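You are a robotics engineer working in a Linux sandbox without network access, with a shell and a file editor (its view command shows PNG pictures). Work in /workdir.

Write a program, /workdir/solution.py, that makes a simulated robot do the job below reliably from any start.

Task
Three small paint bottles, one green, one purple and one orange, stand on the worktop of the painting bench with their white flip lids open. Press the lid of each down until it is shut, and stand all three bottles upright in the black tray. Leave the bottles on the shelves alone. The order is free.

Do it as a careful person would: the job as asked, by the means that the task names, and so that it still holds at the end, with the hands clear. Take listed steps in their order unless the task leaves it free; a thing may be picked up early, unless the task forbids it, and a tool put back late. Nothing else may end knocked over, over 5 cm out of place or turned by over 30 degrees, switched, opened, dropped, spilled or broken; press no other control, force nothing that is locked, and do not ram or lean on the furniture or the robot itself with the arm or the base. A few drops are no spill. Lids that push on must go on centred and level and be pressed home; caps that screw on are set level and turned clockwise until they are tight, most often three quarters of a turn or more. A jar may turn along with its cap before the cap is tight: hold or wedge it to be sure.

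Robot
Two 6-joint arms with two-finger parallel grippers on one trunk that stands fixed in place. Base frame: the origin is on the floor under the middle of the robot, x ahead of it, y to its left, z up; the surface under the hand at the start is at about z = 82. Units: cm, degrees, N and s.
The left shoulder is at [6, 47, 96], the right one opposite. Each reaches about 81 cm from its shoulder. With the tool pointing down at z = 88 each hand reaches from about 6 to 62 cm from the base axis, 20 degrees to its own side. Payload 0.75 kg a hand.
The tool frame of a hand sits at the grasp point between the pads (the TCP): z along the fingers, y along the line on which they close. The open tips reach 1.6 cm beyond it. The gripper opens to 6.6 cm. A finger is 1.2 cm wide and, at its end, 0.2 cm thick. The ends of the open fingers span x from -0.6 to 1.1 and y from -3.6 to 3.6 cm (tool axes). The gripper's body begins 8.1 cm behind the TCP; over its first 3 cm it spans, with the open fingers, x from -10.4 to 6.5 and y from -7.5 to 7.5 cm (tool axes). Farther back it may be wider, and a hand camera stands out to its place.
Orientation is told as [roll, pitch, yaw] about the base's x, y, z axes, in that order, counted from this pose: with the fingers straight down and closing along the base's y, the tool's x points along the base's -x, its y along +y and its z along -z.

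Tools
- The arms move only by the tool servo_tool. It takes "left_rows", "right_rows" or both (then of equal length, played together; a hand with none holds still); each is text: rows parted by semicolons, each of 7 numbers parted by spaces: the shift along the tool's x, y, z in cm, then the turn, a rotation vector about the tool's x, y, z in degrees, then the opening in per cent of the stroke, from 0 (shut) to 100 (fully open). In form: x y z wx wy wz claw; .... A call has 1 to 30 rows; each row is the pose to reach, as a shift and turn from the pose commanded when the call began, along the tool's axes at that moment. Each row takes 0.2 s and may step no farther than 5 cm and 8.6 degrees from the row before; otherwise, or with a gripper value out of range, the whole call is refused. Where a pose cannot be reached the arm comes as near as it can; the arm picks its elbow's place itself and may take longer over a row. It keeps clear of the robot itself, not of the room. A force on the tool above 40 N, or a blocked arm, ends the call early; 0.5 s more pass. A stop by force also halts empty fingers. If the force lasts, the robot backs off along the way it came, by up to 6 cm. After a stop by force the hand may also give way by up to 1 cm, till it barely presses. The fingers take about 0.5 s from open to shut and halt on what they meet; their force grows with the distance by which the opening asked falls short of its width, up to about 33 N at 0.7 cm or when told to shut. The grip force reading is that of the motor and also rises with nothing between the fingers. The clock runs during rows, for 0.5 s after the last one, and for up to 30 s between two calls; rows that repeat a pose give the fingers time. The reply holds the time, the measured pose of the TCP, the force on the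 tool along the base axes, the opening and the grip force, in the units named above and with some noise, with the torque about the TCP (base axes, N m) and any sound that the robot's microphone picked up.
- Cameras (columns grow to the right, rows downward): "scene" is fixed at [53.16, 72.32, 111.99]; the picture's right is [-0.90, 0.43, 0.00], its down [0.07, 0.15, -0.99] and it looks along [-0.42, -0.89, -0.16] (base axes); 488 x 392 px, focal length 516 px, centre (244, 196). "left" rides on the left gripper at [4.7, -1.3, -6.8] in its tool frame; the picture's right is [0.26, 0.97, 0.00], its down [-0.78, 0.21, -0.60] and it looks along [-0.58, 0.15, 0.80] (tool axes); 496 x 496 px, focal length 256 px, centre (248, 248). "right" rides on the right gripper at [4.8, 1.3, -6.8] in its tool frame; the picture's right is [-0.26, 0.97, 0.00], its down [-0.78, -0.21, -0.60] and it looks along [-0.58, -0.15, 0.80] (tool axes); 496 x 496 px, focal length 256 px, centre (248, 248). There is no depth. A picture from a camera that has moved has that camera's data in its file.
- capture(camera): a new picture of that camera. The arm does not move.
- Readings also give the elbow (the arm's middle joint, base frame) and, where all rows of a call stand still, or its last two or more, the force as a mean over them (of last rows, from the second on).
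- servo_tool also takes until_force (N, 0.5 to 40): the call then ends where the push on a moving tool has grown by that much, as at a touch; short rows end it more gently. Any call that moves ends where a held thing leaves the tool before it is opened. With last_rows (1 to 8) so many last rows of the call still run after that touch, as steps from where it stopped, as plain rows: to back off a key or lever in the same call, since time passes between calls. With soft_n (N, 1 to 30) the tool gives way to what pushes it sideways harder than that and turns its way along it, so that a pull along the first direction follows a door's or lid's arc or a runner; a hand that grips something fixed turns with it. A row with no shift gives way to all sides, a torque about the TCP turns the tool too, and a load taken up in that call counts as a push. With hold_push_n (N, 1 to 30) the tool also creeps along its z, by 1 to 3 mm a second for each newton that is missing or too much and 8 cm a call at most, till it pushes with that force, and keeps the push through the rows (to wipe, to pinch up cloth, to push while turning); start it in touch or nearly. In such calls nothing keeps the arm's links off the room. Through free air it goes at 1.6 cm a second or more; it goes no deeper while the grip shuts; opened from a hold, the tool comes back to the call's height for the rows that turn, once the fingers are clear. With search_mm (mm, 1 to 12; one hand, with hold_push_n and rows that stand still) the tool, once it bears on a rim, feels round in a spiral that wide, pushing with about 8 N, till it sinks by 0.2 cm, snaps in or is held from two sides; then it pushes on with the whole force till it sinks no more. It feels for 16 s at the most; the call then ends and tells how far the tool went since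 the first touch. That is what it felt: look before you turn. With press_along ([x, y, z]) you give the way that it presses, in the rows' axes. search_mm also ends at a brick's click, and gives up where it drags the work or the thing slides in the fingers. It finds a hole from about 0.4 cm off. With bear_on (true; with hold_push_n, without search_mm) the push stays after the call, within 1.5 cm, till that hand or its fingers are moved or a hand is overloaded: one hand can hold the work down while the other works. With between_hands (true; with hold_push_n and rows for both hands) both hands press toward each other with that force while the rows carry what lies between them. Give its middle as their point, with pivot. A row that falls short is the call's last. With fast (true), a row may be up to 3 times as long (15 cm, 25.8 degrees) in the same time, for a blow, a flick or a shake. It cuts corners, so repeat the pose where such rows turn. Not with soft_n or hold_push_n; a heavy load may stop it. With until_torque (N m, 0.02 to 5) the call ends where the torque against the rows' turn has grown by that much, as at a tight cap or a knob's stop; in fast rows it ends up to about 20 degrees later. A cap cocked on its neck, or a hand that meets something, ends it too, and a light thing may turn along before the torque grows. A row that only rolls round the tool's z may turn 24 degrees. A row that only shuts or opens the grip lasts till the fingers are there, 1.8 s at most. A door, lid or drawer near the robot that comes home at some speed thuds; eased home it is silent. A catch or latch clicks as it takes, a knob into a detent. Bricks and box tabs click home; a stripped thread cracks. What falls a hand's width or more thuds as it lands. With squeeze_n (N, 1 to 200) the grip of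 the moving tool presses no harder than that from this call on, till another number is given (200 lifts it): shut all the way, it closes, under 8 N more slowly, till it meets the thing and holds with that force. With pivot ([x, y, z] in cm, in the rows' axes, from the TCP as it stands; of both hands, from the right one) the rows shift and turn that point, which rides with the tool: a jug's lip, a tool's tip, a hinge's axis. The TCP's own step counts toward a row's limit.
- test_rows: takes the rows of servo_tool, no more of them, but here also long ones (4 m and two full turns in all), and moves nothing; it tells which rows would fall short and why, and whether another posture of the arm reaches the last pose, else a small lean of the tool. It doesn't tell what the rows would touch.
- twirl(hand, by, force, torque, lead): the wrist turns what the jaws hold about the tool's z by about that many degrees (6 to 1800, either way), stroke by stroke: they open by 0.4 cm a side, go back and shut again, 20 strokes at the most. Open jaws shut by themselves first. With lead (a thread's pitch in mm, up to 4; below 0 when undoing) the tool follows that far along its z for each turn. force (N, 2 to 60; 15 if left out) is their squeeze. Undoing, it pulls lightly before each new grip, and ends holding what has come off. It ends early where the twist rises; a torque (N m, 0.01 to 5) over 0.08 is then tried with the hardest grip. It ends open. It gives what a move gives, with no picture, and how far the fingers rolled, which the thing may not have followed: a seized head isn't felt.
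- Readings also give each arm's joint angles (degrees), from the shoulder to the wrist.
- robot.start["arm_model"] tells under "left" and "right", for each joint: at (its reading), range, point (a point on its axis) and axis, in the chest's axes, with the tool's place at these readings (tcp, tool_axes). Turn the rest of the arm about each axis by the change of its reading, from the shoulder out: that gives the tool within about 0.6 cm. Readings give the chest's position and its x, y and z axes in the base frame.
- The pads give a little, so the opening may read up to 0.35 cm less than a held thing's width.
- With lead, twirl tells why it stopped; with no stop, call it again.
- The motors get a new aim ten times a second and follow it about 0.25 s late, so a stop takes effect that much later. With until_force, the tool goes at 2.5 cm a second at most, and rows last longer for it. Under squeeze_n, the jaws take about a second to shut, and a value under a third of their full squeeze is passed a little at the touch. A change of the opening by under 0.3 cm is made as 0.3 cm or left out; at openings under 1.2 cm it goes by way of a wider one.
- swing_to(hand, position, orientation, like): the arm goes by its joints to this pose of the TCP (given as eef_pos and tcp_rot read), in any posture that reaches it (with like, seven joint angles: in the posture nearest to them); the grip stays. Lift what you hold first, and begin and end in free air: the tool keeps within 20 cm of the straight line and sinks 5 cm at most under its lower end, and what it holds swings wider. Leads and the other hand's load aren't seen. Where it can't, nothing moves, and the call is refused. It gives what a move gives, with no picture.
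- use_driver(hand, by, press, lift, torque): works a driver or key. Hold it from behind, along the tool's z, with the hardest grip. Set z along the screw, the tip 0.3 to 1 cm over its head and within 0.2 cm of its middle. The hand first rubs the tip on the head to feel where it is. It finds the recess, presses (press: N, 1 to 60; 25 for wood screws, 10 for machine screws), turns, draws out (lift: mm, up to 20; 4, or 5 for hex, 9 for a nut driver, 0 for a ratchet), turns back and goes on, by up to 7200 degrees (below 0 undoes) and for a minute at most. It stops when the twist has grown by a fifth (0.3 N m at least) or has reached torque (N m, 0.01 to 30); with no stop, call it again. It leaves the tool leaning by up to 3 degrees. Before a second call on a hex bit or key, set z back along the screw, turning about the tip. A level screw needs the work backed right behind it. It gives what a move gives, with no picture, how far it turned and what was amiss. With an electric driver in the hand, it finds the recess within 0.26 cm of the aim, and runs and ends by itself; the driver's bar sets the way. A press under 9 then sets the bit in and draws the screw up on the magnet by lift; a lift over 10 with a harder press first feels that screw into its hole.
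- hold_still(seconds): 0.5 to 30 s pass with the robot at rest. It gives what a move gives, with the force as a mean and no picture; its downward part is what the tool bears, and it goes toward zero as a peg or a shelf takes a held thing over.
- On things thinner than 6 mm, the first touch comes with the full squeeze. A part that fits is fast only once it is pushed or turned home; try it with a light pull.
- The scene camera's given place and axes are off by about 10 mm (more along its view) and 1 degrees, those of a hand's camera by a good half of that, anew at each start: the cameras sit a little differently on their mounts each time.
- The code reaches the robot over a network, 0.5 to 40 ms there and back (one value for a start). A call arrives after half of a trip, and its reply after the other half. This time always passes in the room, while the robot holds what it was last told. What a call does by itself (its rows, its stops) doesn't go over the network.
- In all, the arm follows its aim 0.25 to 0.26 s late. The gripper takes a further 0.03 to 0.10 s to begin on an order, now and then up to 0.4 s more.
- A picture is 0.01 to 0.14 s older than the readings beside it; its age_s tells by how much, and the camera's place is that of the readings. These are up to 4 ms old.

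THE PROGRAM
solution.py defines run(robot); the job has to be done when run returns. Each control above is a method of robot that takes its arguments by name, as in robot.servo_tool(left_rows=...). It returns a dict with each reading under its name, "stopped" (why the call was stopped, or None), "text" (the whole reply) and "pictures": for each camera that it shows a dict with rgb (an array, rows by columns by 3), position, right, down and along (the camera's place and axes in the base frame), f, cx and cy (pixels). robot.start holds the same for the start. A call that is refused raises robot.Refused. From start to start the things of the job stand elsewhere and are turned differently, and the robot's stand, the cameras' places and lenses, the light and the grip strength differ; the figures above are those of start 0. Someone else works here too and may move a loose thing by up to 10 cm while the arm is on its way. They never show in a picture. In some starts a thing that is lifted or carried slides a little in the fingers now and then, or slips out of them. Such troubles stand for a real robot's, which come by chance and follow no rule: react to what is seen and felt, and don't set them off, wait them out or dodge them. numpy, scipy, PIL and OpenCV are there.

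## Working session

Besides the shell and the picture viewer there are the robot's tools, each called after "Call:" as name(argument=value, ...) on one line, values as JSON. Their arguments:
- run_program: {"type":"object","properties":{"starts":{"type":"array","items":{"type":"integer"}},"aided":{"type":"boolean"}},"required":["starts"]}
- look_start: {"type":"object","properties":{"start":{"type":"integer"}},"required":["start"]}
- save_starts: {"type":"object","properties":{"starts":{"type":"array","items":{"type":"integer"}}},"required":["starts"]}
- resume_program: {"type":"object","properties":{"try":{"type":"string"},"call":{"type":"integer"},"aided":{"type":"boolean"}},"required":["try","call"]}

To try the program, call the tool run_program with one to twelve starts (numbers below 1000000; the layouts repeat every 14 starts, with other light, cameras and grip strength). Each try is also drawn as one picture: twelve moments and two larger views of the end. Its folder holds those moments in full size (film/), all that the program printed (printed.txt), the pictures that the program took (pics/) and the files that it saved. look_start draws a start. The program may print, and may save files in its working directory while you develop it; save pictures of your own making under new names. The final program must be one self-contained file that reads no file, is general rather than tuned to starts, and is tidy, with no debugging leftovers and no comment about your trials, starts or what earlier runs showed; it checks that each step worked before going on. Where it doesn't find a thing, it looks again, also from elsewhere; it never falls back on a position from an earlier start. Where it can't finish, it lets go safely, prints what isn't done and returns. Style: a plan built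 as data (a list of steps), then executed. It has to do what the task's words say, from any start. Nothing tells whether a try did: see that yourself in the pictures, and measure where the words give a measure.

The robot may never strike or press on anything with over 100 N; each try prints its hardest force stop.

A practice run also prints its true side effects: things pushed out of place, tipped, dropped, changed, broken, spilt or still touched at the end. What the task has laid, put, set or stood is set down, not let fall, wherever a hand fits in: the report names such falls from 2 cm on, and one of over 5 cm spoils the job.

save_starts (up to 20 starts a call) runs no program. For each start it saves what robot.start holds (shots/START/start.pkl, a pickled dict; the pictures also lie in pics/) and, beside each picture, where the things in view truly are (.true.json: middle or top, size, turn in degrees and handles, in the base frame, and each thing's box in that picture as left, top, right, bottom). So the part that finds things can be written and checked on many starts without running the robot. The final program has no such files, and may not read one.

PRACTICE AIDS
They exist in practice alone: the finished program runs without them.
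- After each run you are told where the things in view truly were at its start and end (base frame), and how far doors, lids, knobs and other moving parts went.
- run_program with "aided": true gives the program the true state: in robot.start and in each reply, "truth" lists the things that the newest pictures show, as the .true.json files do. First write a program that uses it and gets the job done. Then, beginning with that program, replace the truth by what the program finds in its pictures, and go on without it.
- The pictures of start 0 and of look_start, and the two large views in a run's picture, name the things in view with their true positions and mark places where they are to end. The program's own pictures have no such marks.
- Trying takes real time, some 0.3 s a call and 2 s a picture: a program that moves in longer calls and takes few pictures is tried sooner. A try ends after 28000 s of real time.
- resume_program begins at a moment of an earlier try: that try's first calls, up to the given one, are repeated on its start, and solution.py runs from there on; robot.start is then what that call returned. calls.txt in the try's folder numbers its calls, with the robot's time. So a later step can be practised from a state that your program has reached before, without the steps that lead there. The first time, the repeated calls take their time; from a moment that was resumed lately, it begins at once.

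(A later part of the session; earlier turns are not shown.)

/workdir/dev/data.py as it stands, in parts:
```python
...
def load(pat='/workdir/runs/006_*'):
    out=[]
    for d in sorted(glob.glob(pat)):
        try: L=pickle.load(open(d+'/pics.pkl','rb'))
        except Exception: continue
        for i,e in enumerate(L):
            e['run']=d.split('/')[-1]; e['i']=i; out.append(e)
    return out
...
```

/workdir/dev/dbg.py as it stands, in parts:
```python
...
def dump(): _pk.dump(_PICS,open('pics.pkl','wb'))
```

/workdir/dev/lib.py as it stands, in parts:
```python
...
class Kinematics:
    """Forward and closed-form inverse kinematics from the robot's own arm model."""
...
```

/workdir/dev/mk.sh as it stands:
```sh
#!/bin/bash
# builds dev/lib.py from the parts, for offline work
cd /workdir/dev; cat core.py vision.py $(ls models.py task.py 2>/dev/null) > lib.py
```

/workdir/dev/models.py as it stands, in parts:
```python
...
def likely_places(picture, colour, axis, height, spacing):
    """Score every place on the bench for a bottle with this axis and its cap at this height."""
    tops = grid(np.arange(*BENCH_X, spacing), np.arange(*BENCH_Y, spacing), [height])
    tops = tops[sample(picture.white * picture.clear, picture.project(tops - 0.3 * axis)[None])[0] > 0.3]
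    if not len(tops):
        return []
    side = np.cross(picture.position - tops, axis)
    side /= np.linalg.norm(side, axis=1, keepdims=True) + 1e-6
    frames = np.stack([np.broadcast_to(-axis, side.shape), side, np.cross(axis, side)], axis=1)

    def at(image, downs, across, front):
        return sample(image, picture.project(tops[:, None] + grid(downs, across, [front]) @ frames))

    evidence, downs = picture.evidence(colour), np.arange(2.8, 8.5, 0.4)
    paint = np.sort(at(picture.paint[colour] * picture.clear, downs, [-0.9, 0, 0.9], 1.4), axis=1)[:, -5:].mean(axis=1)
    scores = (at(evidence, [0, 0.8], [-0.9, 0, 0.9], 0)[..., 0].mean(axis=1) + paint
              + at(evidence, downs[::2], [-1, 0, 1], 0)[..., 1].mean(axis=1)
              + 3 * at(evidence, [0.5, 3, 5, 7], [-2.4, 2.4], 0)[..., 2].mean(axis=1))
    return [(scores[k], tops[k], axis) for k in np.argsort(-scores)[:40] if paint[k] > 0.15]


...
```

View /workdir/view/a.png

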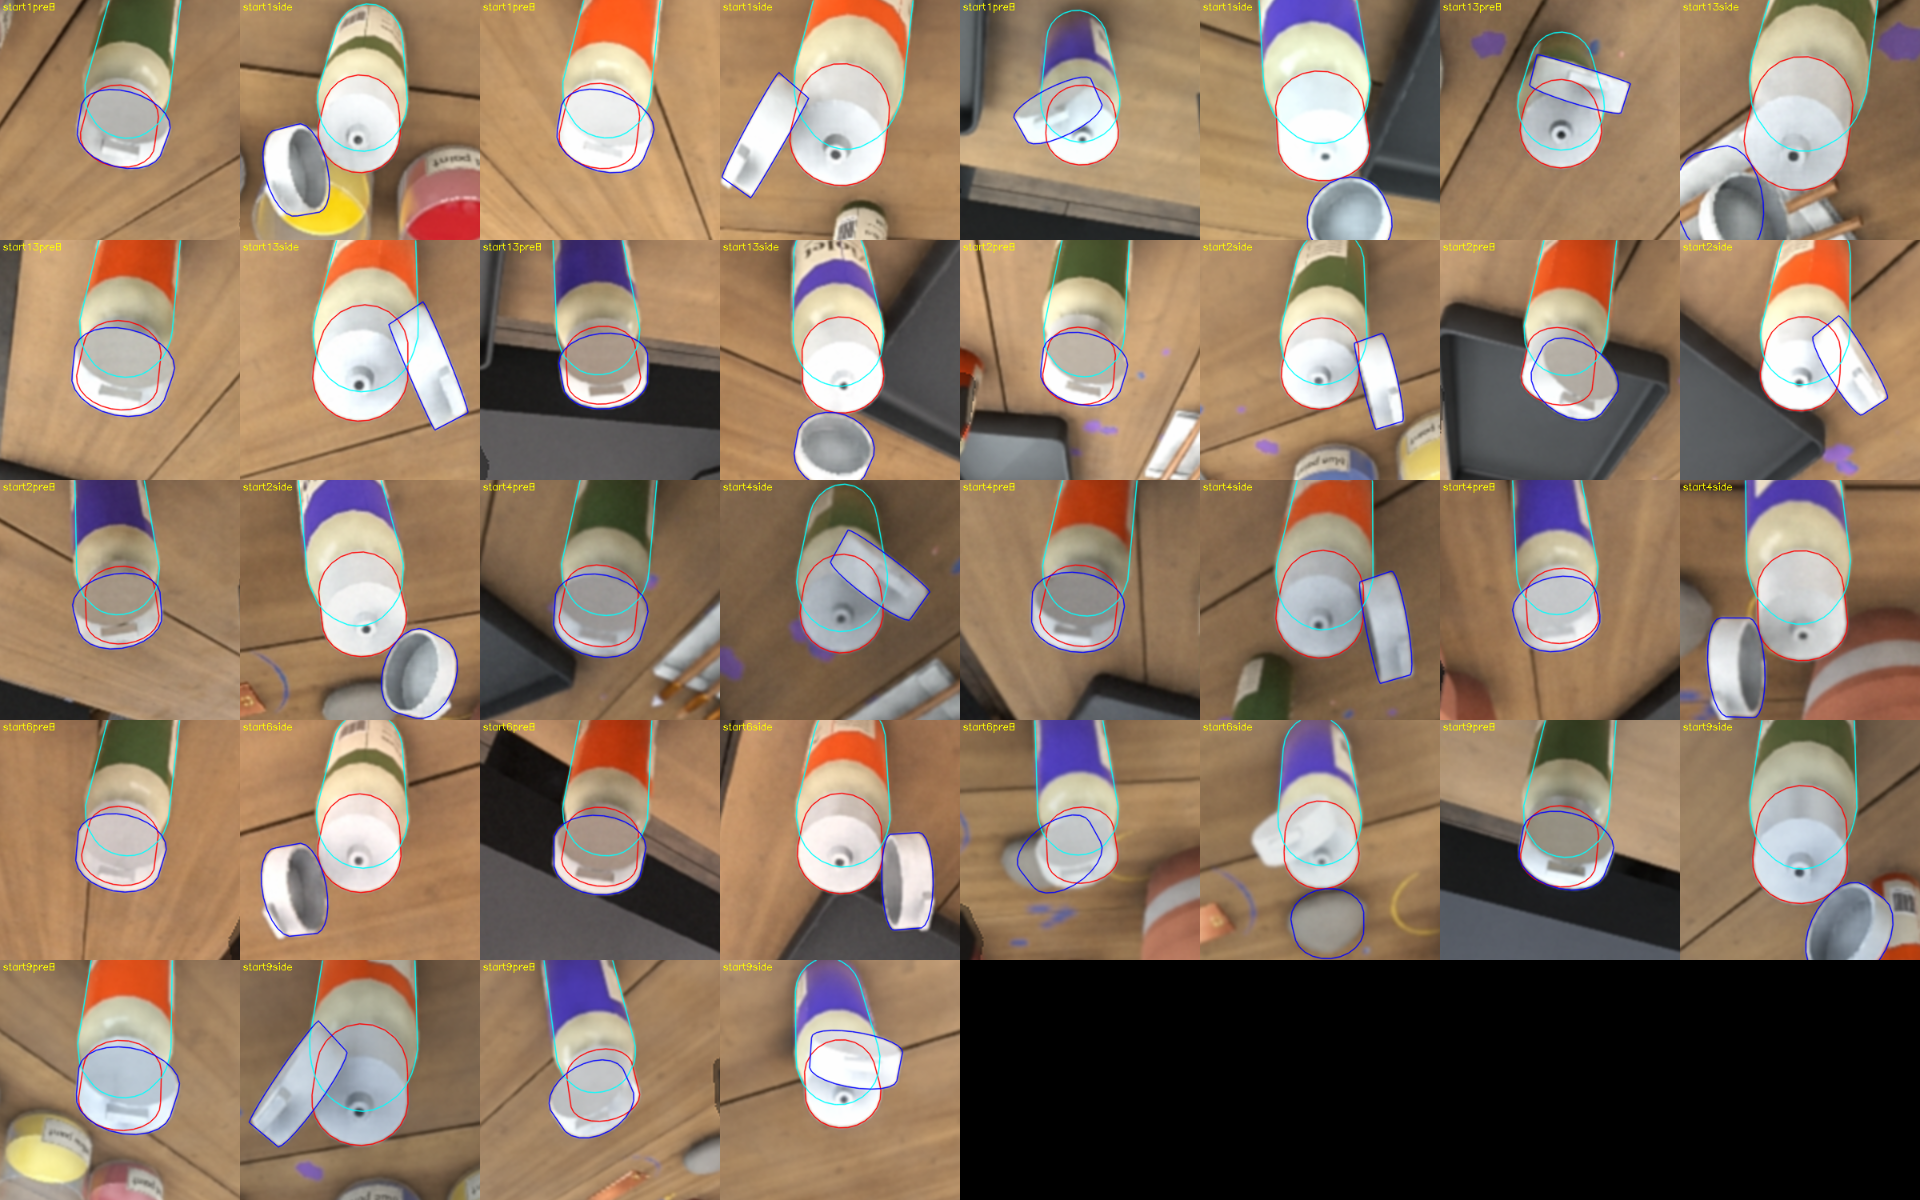

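```bash
cd /workdir/dev; sed -i 's/picture.project(tops - 0.3 \* axis)\[None\])\[0\] > 0.3/picture.project(tops[:, None] - 0.3 * axis))[:, 0] > 0.3/' models.py; ./mk.sh; python3 t9.py
```

```text
1 l surveyA  | g d1.6 h-5 l100 s0.87 m13 a2.3 | o d1.2 h0 l100 s0.86 m9 a7.1 | T [ 0.2 -0.8  0.2] a-1 s0.92 v0.50 0.6s
1 l surveyB  | g d1.3 h2 l100 s0.91 m14 a2.4 | o d0.9 h-1 l100 s0.90 m9 a8.0 0.6s
1 l look  0.3s
1 l preF  0.3s
1 l preB  | g d0.6 h-2 l99 s0.93 m6 a7.7 0.4s
1 l side  | g d0.4 h-0 l99 s0.83 m12 a0.7 0.3s
1 l look  | g d1.0 h-3 l100 s0.79 m12 a2.2 | o d0.6 h-1 l100 s0.91 m11 a0.3 0.4s
1 l preF  | g d0.6 h4 l99 s0.86 m16 a5.3 0.4s
1 l preB  | o d0.4 h-1 l100 s0.92 m7 a10.3 0.4s
1 l side  | g d0.8 h0 l100 s0.84 m14 a3.9 | o d0.3 h-1 l100 s0.93 m14 a4.2 0.7s
1 r surveyA  | p d0.8 h-2 l100 s0.83 m13 a2.0 | T [-0.7  1.  -0. ] a0 s0.93 v0.50 0.4s
1 r surveyB  0.2s
1 r look  | T [-0.3  0.8 -0.2] a-0 s0.90 v0.50 0.4s
1 r preF  | T [-0.   0.4  0.5] a-0 s0.92 v0.50 0.4s
1 r preB  | p d0.7 h-0 l100 s0.94 m8 a2.4 | T [ 3.7 -3.8  0. ] a-90 s0.77 v0.50 0.4s
1 r side  | p d0.1 h-1 l100 s0.89 m15 a6.0 | T [-0.1  0.3  0.3] a0 s0.78 v0.50 0.4s
13 l surveyA  | g d2.7 h4 l101 s0.82 m14 a2.4 | o d1.8 h2 l101 s0.85 m14 a1.6 0.4s
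13 l surveyB  | g d1.7 h4 l101 s0.77 m12 a3.3 0.5s
13 l look  0.2s
13 l preF  0.2s
13 l preB  | g d0.5 h-0 l100 s0.92 m7 a0.6 | o d0.5 h4 l100 s0.90 m20 a7.1 0.5s
13 l side  | g d0.3 h-1 l100 s0.60 m5 a2.8 0.4s
13 l look  | g d1.1 h-1 l100 s0.84 m17 a4.5 | o d0.8 h-1 l100 s0.91 m11 a1.1 0.5s
13 l preF  0.3s
13 l preB  | o d0.3 h-1 l100 s0.95 m8 a11.3 | p d6.6 h-23 l100 s0.66 m5 a5.7 0.6s
13 l side  | g d1.7 h-3 l100 s0.69 m11 a4.3 | o d0.6 h-1 l100 s0.95 m13 a4.7 0.5s
13 r surveyA  | p d0.9 h-6 l100 s0.85 m13 a1.1 | T [2.2 0.2 0.4] a-5 s0.84 v0.75 0.4s
13 r surveyB  0.2s
13 r look  | g d4.0 h-5 l100 s0.82 m16 a13.1 | T [ 1.7  0.3 -0.1] a-5 s0.71 v0.50 0.5s
13 r preF  0.2s
13 r preB  | p d0.2 h-4 l100 s0.94 m8 a8.2 0.3s
13 r side  | g d5.8 h-12 l100 s0.71 m8 a11.2 | p d0.4 h-4 l100 s0.87 m14 a2.7 0.5s
2 l surveyA  | g d3.1 h2 l101 s0.86 m13 a3.5 | o d2.4 h0 l100 s0.90 m13 a3.9 | T [ 2.7  1.4 -0.4] a1 s0.94 v0.75 0.5s
2 l surveyB  | g d2.0 h0 l101 s0.89 m15 a3.4 0.6s
2 l look  | g d0.9 h-0 l100 s0.93 m12 a0.2 | o d1.1 h143 l100 s0.73 m6 a14.5 0.4s
2 l preF  0.4s
2 l preB  | g d0.6 h-1 l99 s0.92 m6 a7.9 0.9s
2 l side  | g d0.4 h-1 l98 s0.92 m12 a3.4 | o d0.6 h2 l100 s0.82 m5 a26.8 0.7s
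2 l look  | g d1.2 h-72 l100 s0.62 m4 a9.6 | o d0.9 h0 l100 s0.93 m12 a1.6 | T [ 1.1  0.9 -1.2] a-0 s0.92 v0.75 0.7s
2 l preF  | g d1.0 h-1 l100 s0.85 m10 a2.6 0.6s
2 l preB  | o d0.3 h-1 l100 s0.94 m10 a11.9 0.7s
2 l side  | o d0.4 h-1 l100 s0.95 m12 a6.1 | T [ 0.2  0.7 -1.3] a-1 s0.69 v0.75 0.4s
2 r surveyA  | T [ 1.5 -0.4  0.3] a-0 s0.94 v1.00 0.2s
2 r surveyB  | p d1.3 h1 l100 s0.87 m15 a7.1 0.3s
2 r look  0.3s
2 r preF  0.2s
2 r preB  | p d0.7 h-0 l100 s0.90 m7 a7.7 0.4s
2 r side  | p d0.3 h-0 l99 s0.87 m14 a5.3 0.3s
4 l surveyA  | o d0.3 h0 l100 s0.91 m14 a3.5 0.5s
4 l surveyB  | g d0.7 h0 l100 s0.92 m13 a23.0 0.4s
4 l look  | g d0.2 h-1 l99 s0.95 m10 a0.7 0.3s
4 l preF  | o d0.5 h2 l100 s0.84 m11 a0.7 0.3s
4 l preB  | g d0.5 h1 l100 s0.94 m7 a7.2 | p d12.4 h-175 l100 s0.65 m7 a4.7 | T [-0.3 -0.8  0.4] a1 s0.67 v0.75 0.5s
4 l side  | g d0.3 h-0 l98 s0.95 m9 a1.7 | p d8.2 h179 l100 s0.70 m6 a6.9 0.5s
4 l look  | g d0.4 h-9 l99 s0.79 m6 a4.7 | o d0.3 h-0 l99 s0.94 m12 a0.2 0.5s
4 l preF  0.2s
4 l preB  | g d1.6 h-5 l100 s0.82 m4 a11.4 | o d0.6 h-1 l100 s0.94 m7 a10.4 | p d12.7 h174 l100 s0.67 m9 a5.6 | T [-1.  -2.2  0.1] a1 s0.76 v0.75 0.7s
4 l side  | g d0.6 h-1 l99 s0.74 m8 a8.7 | o d0.3 h-0 l100 s0.82 m11 a5.0 0.5s
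4 r surveyA  | g d1.9 h-32 l100 s0.70 m8 a11.6 | T [-0.9  1.4 -0.4] a-3 s0.93 v1.00 0.4s
4 r surveyB  | p d3.0 h-0 l100 s0.77 m13 a2.4 0.3s
4 r look  0.3s
4 r preF  0.2s
4 r preB  | p d0.9 h-3 l100 s0.94 m9 a9.4 1.4s
4 r side  | p d0.2 h-4 l99 s0.87 m14 a4.5 0.4s
6 l surveyA  | g d0.6 h3 l99 s0.89 m12 a1.7 | o d1.0 h0 l101 s0.92 m22 a9.4 0.5s
6 l surveyB  0.2s
6 l look  0.4s
6 l preF  | o d1.9 h18 l100 s0.82 m8 a20.5 0.4s
6 l preB  | g d0.7 h1 l100 s0.94 m8 a8.8 0.4s
6 l side  | g d0.4 h3 l99 s0.86 m13 a1.0 0.7s
6 l look  | p d3.8 h24 l101 s0.87 m22 a9.4 | T [-0.  -0.6  0.1] a2 s0.91 v1.00 0.4s
6 l preF  0.4s
6 l preB  | o d0.7 h5 l100 s0.94 m8 a9.6 | T [-0.3 -0.6  0.2] a3 s0.62 v0.50 0.4s
6 l side  | o d0.5 h2 l100 s0.89 m12 a3.8 | p d6.8 h24 l100 s0.82 m16 a5.4 | T [ 0.2 -2.1  0.1] a3 s0.68 v0.75 0.5s
6 r surveyA  | T [-0.2  0.3 -0.9] a-0 s0.94 v1.00 0.2s
6 r surveyB  | p d0.7 h-1 l99 s0.89 m13 a6.1 | T [-0.7  0.3  0.1] a-0 s0.87 v0.50 0.3s
6 r look  | p d0.4 h-0 l99 s0.94 m8 a0.2 0.3s
6 r preF  | p d0.3 h-1 l99 s0.94 m8 a0.4 0.4s
6 r preB  | p d0.2 h1 l100 s0.84 m7 a9.8 0.4s
6 r side  | p d0.2 h0 l100 s0.94 m9 a4.2 0.4s
9 l surveyA  | g d1.0 h4 l100 s0.85 m14 a1.2 | o d0.4 h5 l100 s0.87 m9 a5.3 0.6s
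9 l surveyB  | o d1.1 h2 l100 s0.92 m12 a4.9 0.6s
9 l look  | o d0.5 h4 l99 s0.93 m11 a3.5 0.4s
9 l preF  | o d0.4 h4 l99 s0.95 m11 a2.3 0.4s
9 l preB  | g d0.9 h-0 l100 s0.91 m5 a6.0 0.4s
9 l side  | g d0.7 h3 l99 s0.84 m12 a4.2 | o d0.5 h3 l99 s0.84 m9 a2.7 0.6s
9 l look  0.3s
9 l preF  0.3s
9 l preB  | g d0.4 h4 l100 s0.85 m10 a1.1 | o d0.2 h3 l101 s0.94 m7 a10.4 0.4s
9 l side  | o d0.5 h3 l100 s0.96 m12 a4.7 0.3s
9 r surveyA  | p d1.5 h5 l100 s0.88 m11 a7.1 | T [ 0.5 -0.5 -0.6] a1 s0.95 v1.00 0.3s
9 r surveyB  | p d1.1 h1 l99 s0.93 m14 a6.8 0.3s
9 r look  0.3s
9 r preF  0.3s
9 r preB  | p d1.0 h2 l100 s0.94 m10 a9.4 0.3s
9 r side  | p d0.6 h2 l99 s0.94 m8 a4.5 0.2s
```

```bash
cd /workdir/dev; cat ../runs/006_*/log.txt | tr -d '[]' | awk '{e=sqrt($2*$2+$3*$3+$4*$4); if(e>0.7||$2=="trouble") print e,$0}'; cat > t10.py <<'E'
from lib import *
import pickle,json,glob
np.set_printoptions(suppress=True,linewidth=170,precision=1)
st=pickle.load(open('/workdir/shots/0/start.pkl','rb'))
k=Kinematics(st['arm_model']['left'],np.array(st['chest position'])); print(k.limits,k.upper,k.fore,k.hand,k.shoulder)
L={}
for n in range(14):
    T={}
    for f in glob.glob('/workdir/shots/%d/**/*.true.json'%n,recursive=True):
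        j=json.load(open(f)); j=j if isinstance(j,list) else j.get('things',j)
        for t in j:
            c=t.get('centre',t.get('top',t.get('middle')))
            T[t['name']+str(c)]=(t['name'],c,t.get('size'),t.get('yaw'))
    L[n]=list(T.values())
    print(n,[(t[1][:2],t[3]) for t in L[n] if 'bottle' in t[0] and t[1][2]<88],[(t[1][:2],t[3]) for t in L[n] if 'tray' in t[0]][:1],[(t[0][:9],t[1][:2],t[2][0]) for t in L[n] if t[2] and len(t[2])>2 and t[1][0]<56 and abs(t[1][1])<60 and 81<t[1][2]<95 and t[2][2]>2.6 and not any(w in t[0] for w in('bottle','brush','tray'))])
pickle.dump(L,open('/tmp/layouts.pkl','wb'))
E
python3 t10.py
```

```text
[[-175.  175.]
 [-104.   70.]
 [   2.  178.]
 [-175.  175.]
 [-105.  126.]
 [-175.  175.]] 30.58100717765849 29.999791665943285 [ 0.  0. 20.] [ 6. 47. 96.]
0 [([38.3, 13.9], -138.0), ([36.9, -33.4], 1.0), ([32.4, 27.7], -96.0)] [([37.9, -8.9], -90.0)] []
1 [([49.9, 34.4], -156.0), ([34.6, -15.1], -51.0), ([37.9, 34.5], 144.0)] [([35.3, 0.4], 93.0)] []
2 [([44.3, 24.9], -7.0), ([43.8, -41.2], -41.0), ([35.7, 12.7], -6.0)] [([37.7, -4.1], 96.0)] []
3 [([44.2, 8.6], 145.0), ([49.2, -34.0], -61.0), ([35.0, 27.7], -148.0)] [([37.7, -12.5], 67.0)] []
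4 [([43.3, 6.0], 16.0), ([49.9, -40.0], -173.0), ([36.9, 13.5], -14.0)] [([35.8, -14.9], -117.0)] []
5 [([46.8, 34.3], 11.0), ([31.0, -24.1], 117.0), ([44.9, 22.6], -140.0)] [([36.0, -5.4], 58.0)] []
6 [([36.4, 26.3], 179.0), ([47.3, -39.8], 100.0), ([29.4, 4.5], -64.0)] [([37.5, -12.1], 85.0)] []
7 [([39.8, 29.0], 129.0), ([38.2, -19.3], 112.0), ([30.3, 25.2], 98.0)] [([31.5, 0.5], -118.0)] [('red paint', [52.0, 40.0], 6.0), ('yellow pa', [52.0, 32.5], 6.0), ('blue pain', [52.0, 25.0], 6.0), ('medium cl', [54.5, -11.0], 12.1)]
8 [([40.8, 15.5], -17.0), ([44.3, -24.5], 43.0), ([36.2, 28.4], 50.0)] [([35.4, -3.0], 137.0)] []
9 [([33.7, 23.9], -82.0), ([34.5, -36.0], 66.0), ([43.2, 22.1], 125.0)] [([35.9, -6.1], -118.0)] []
10 [([36.7, 33.3], -56.0), ([33.0, -30.4], 152.0), ([30.8, 25.8], -110.0)] [([38.2, 1.1], 76.0)] []
11 [([49.1, 15.4], 45.0), ([43.1, -19.2], -106.0), ([32.0, 16.1], -54.0)] [([37.7, -1.7], -97.0)] []
12 [([38.8, 14.7], -6.0), ([38.9, -32.1], -32.0), ([37.7, 22.1], -69.0)] [([34.5, -10.1], -53.0)] []
13 [([49.4, 15.6], -164.0), ([31.8, -20.4], -73.0), ([29.8, 28.9], 9.0)] [([30.6, -5.8], 87.0)] []
```

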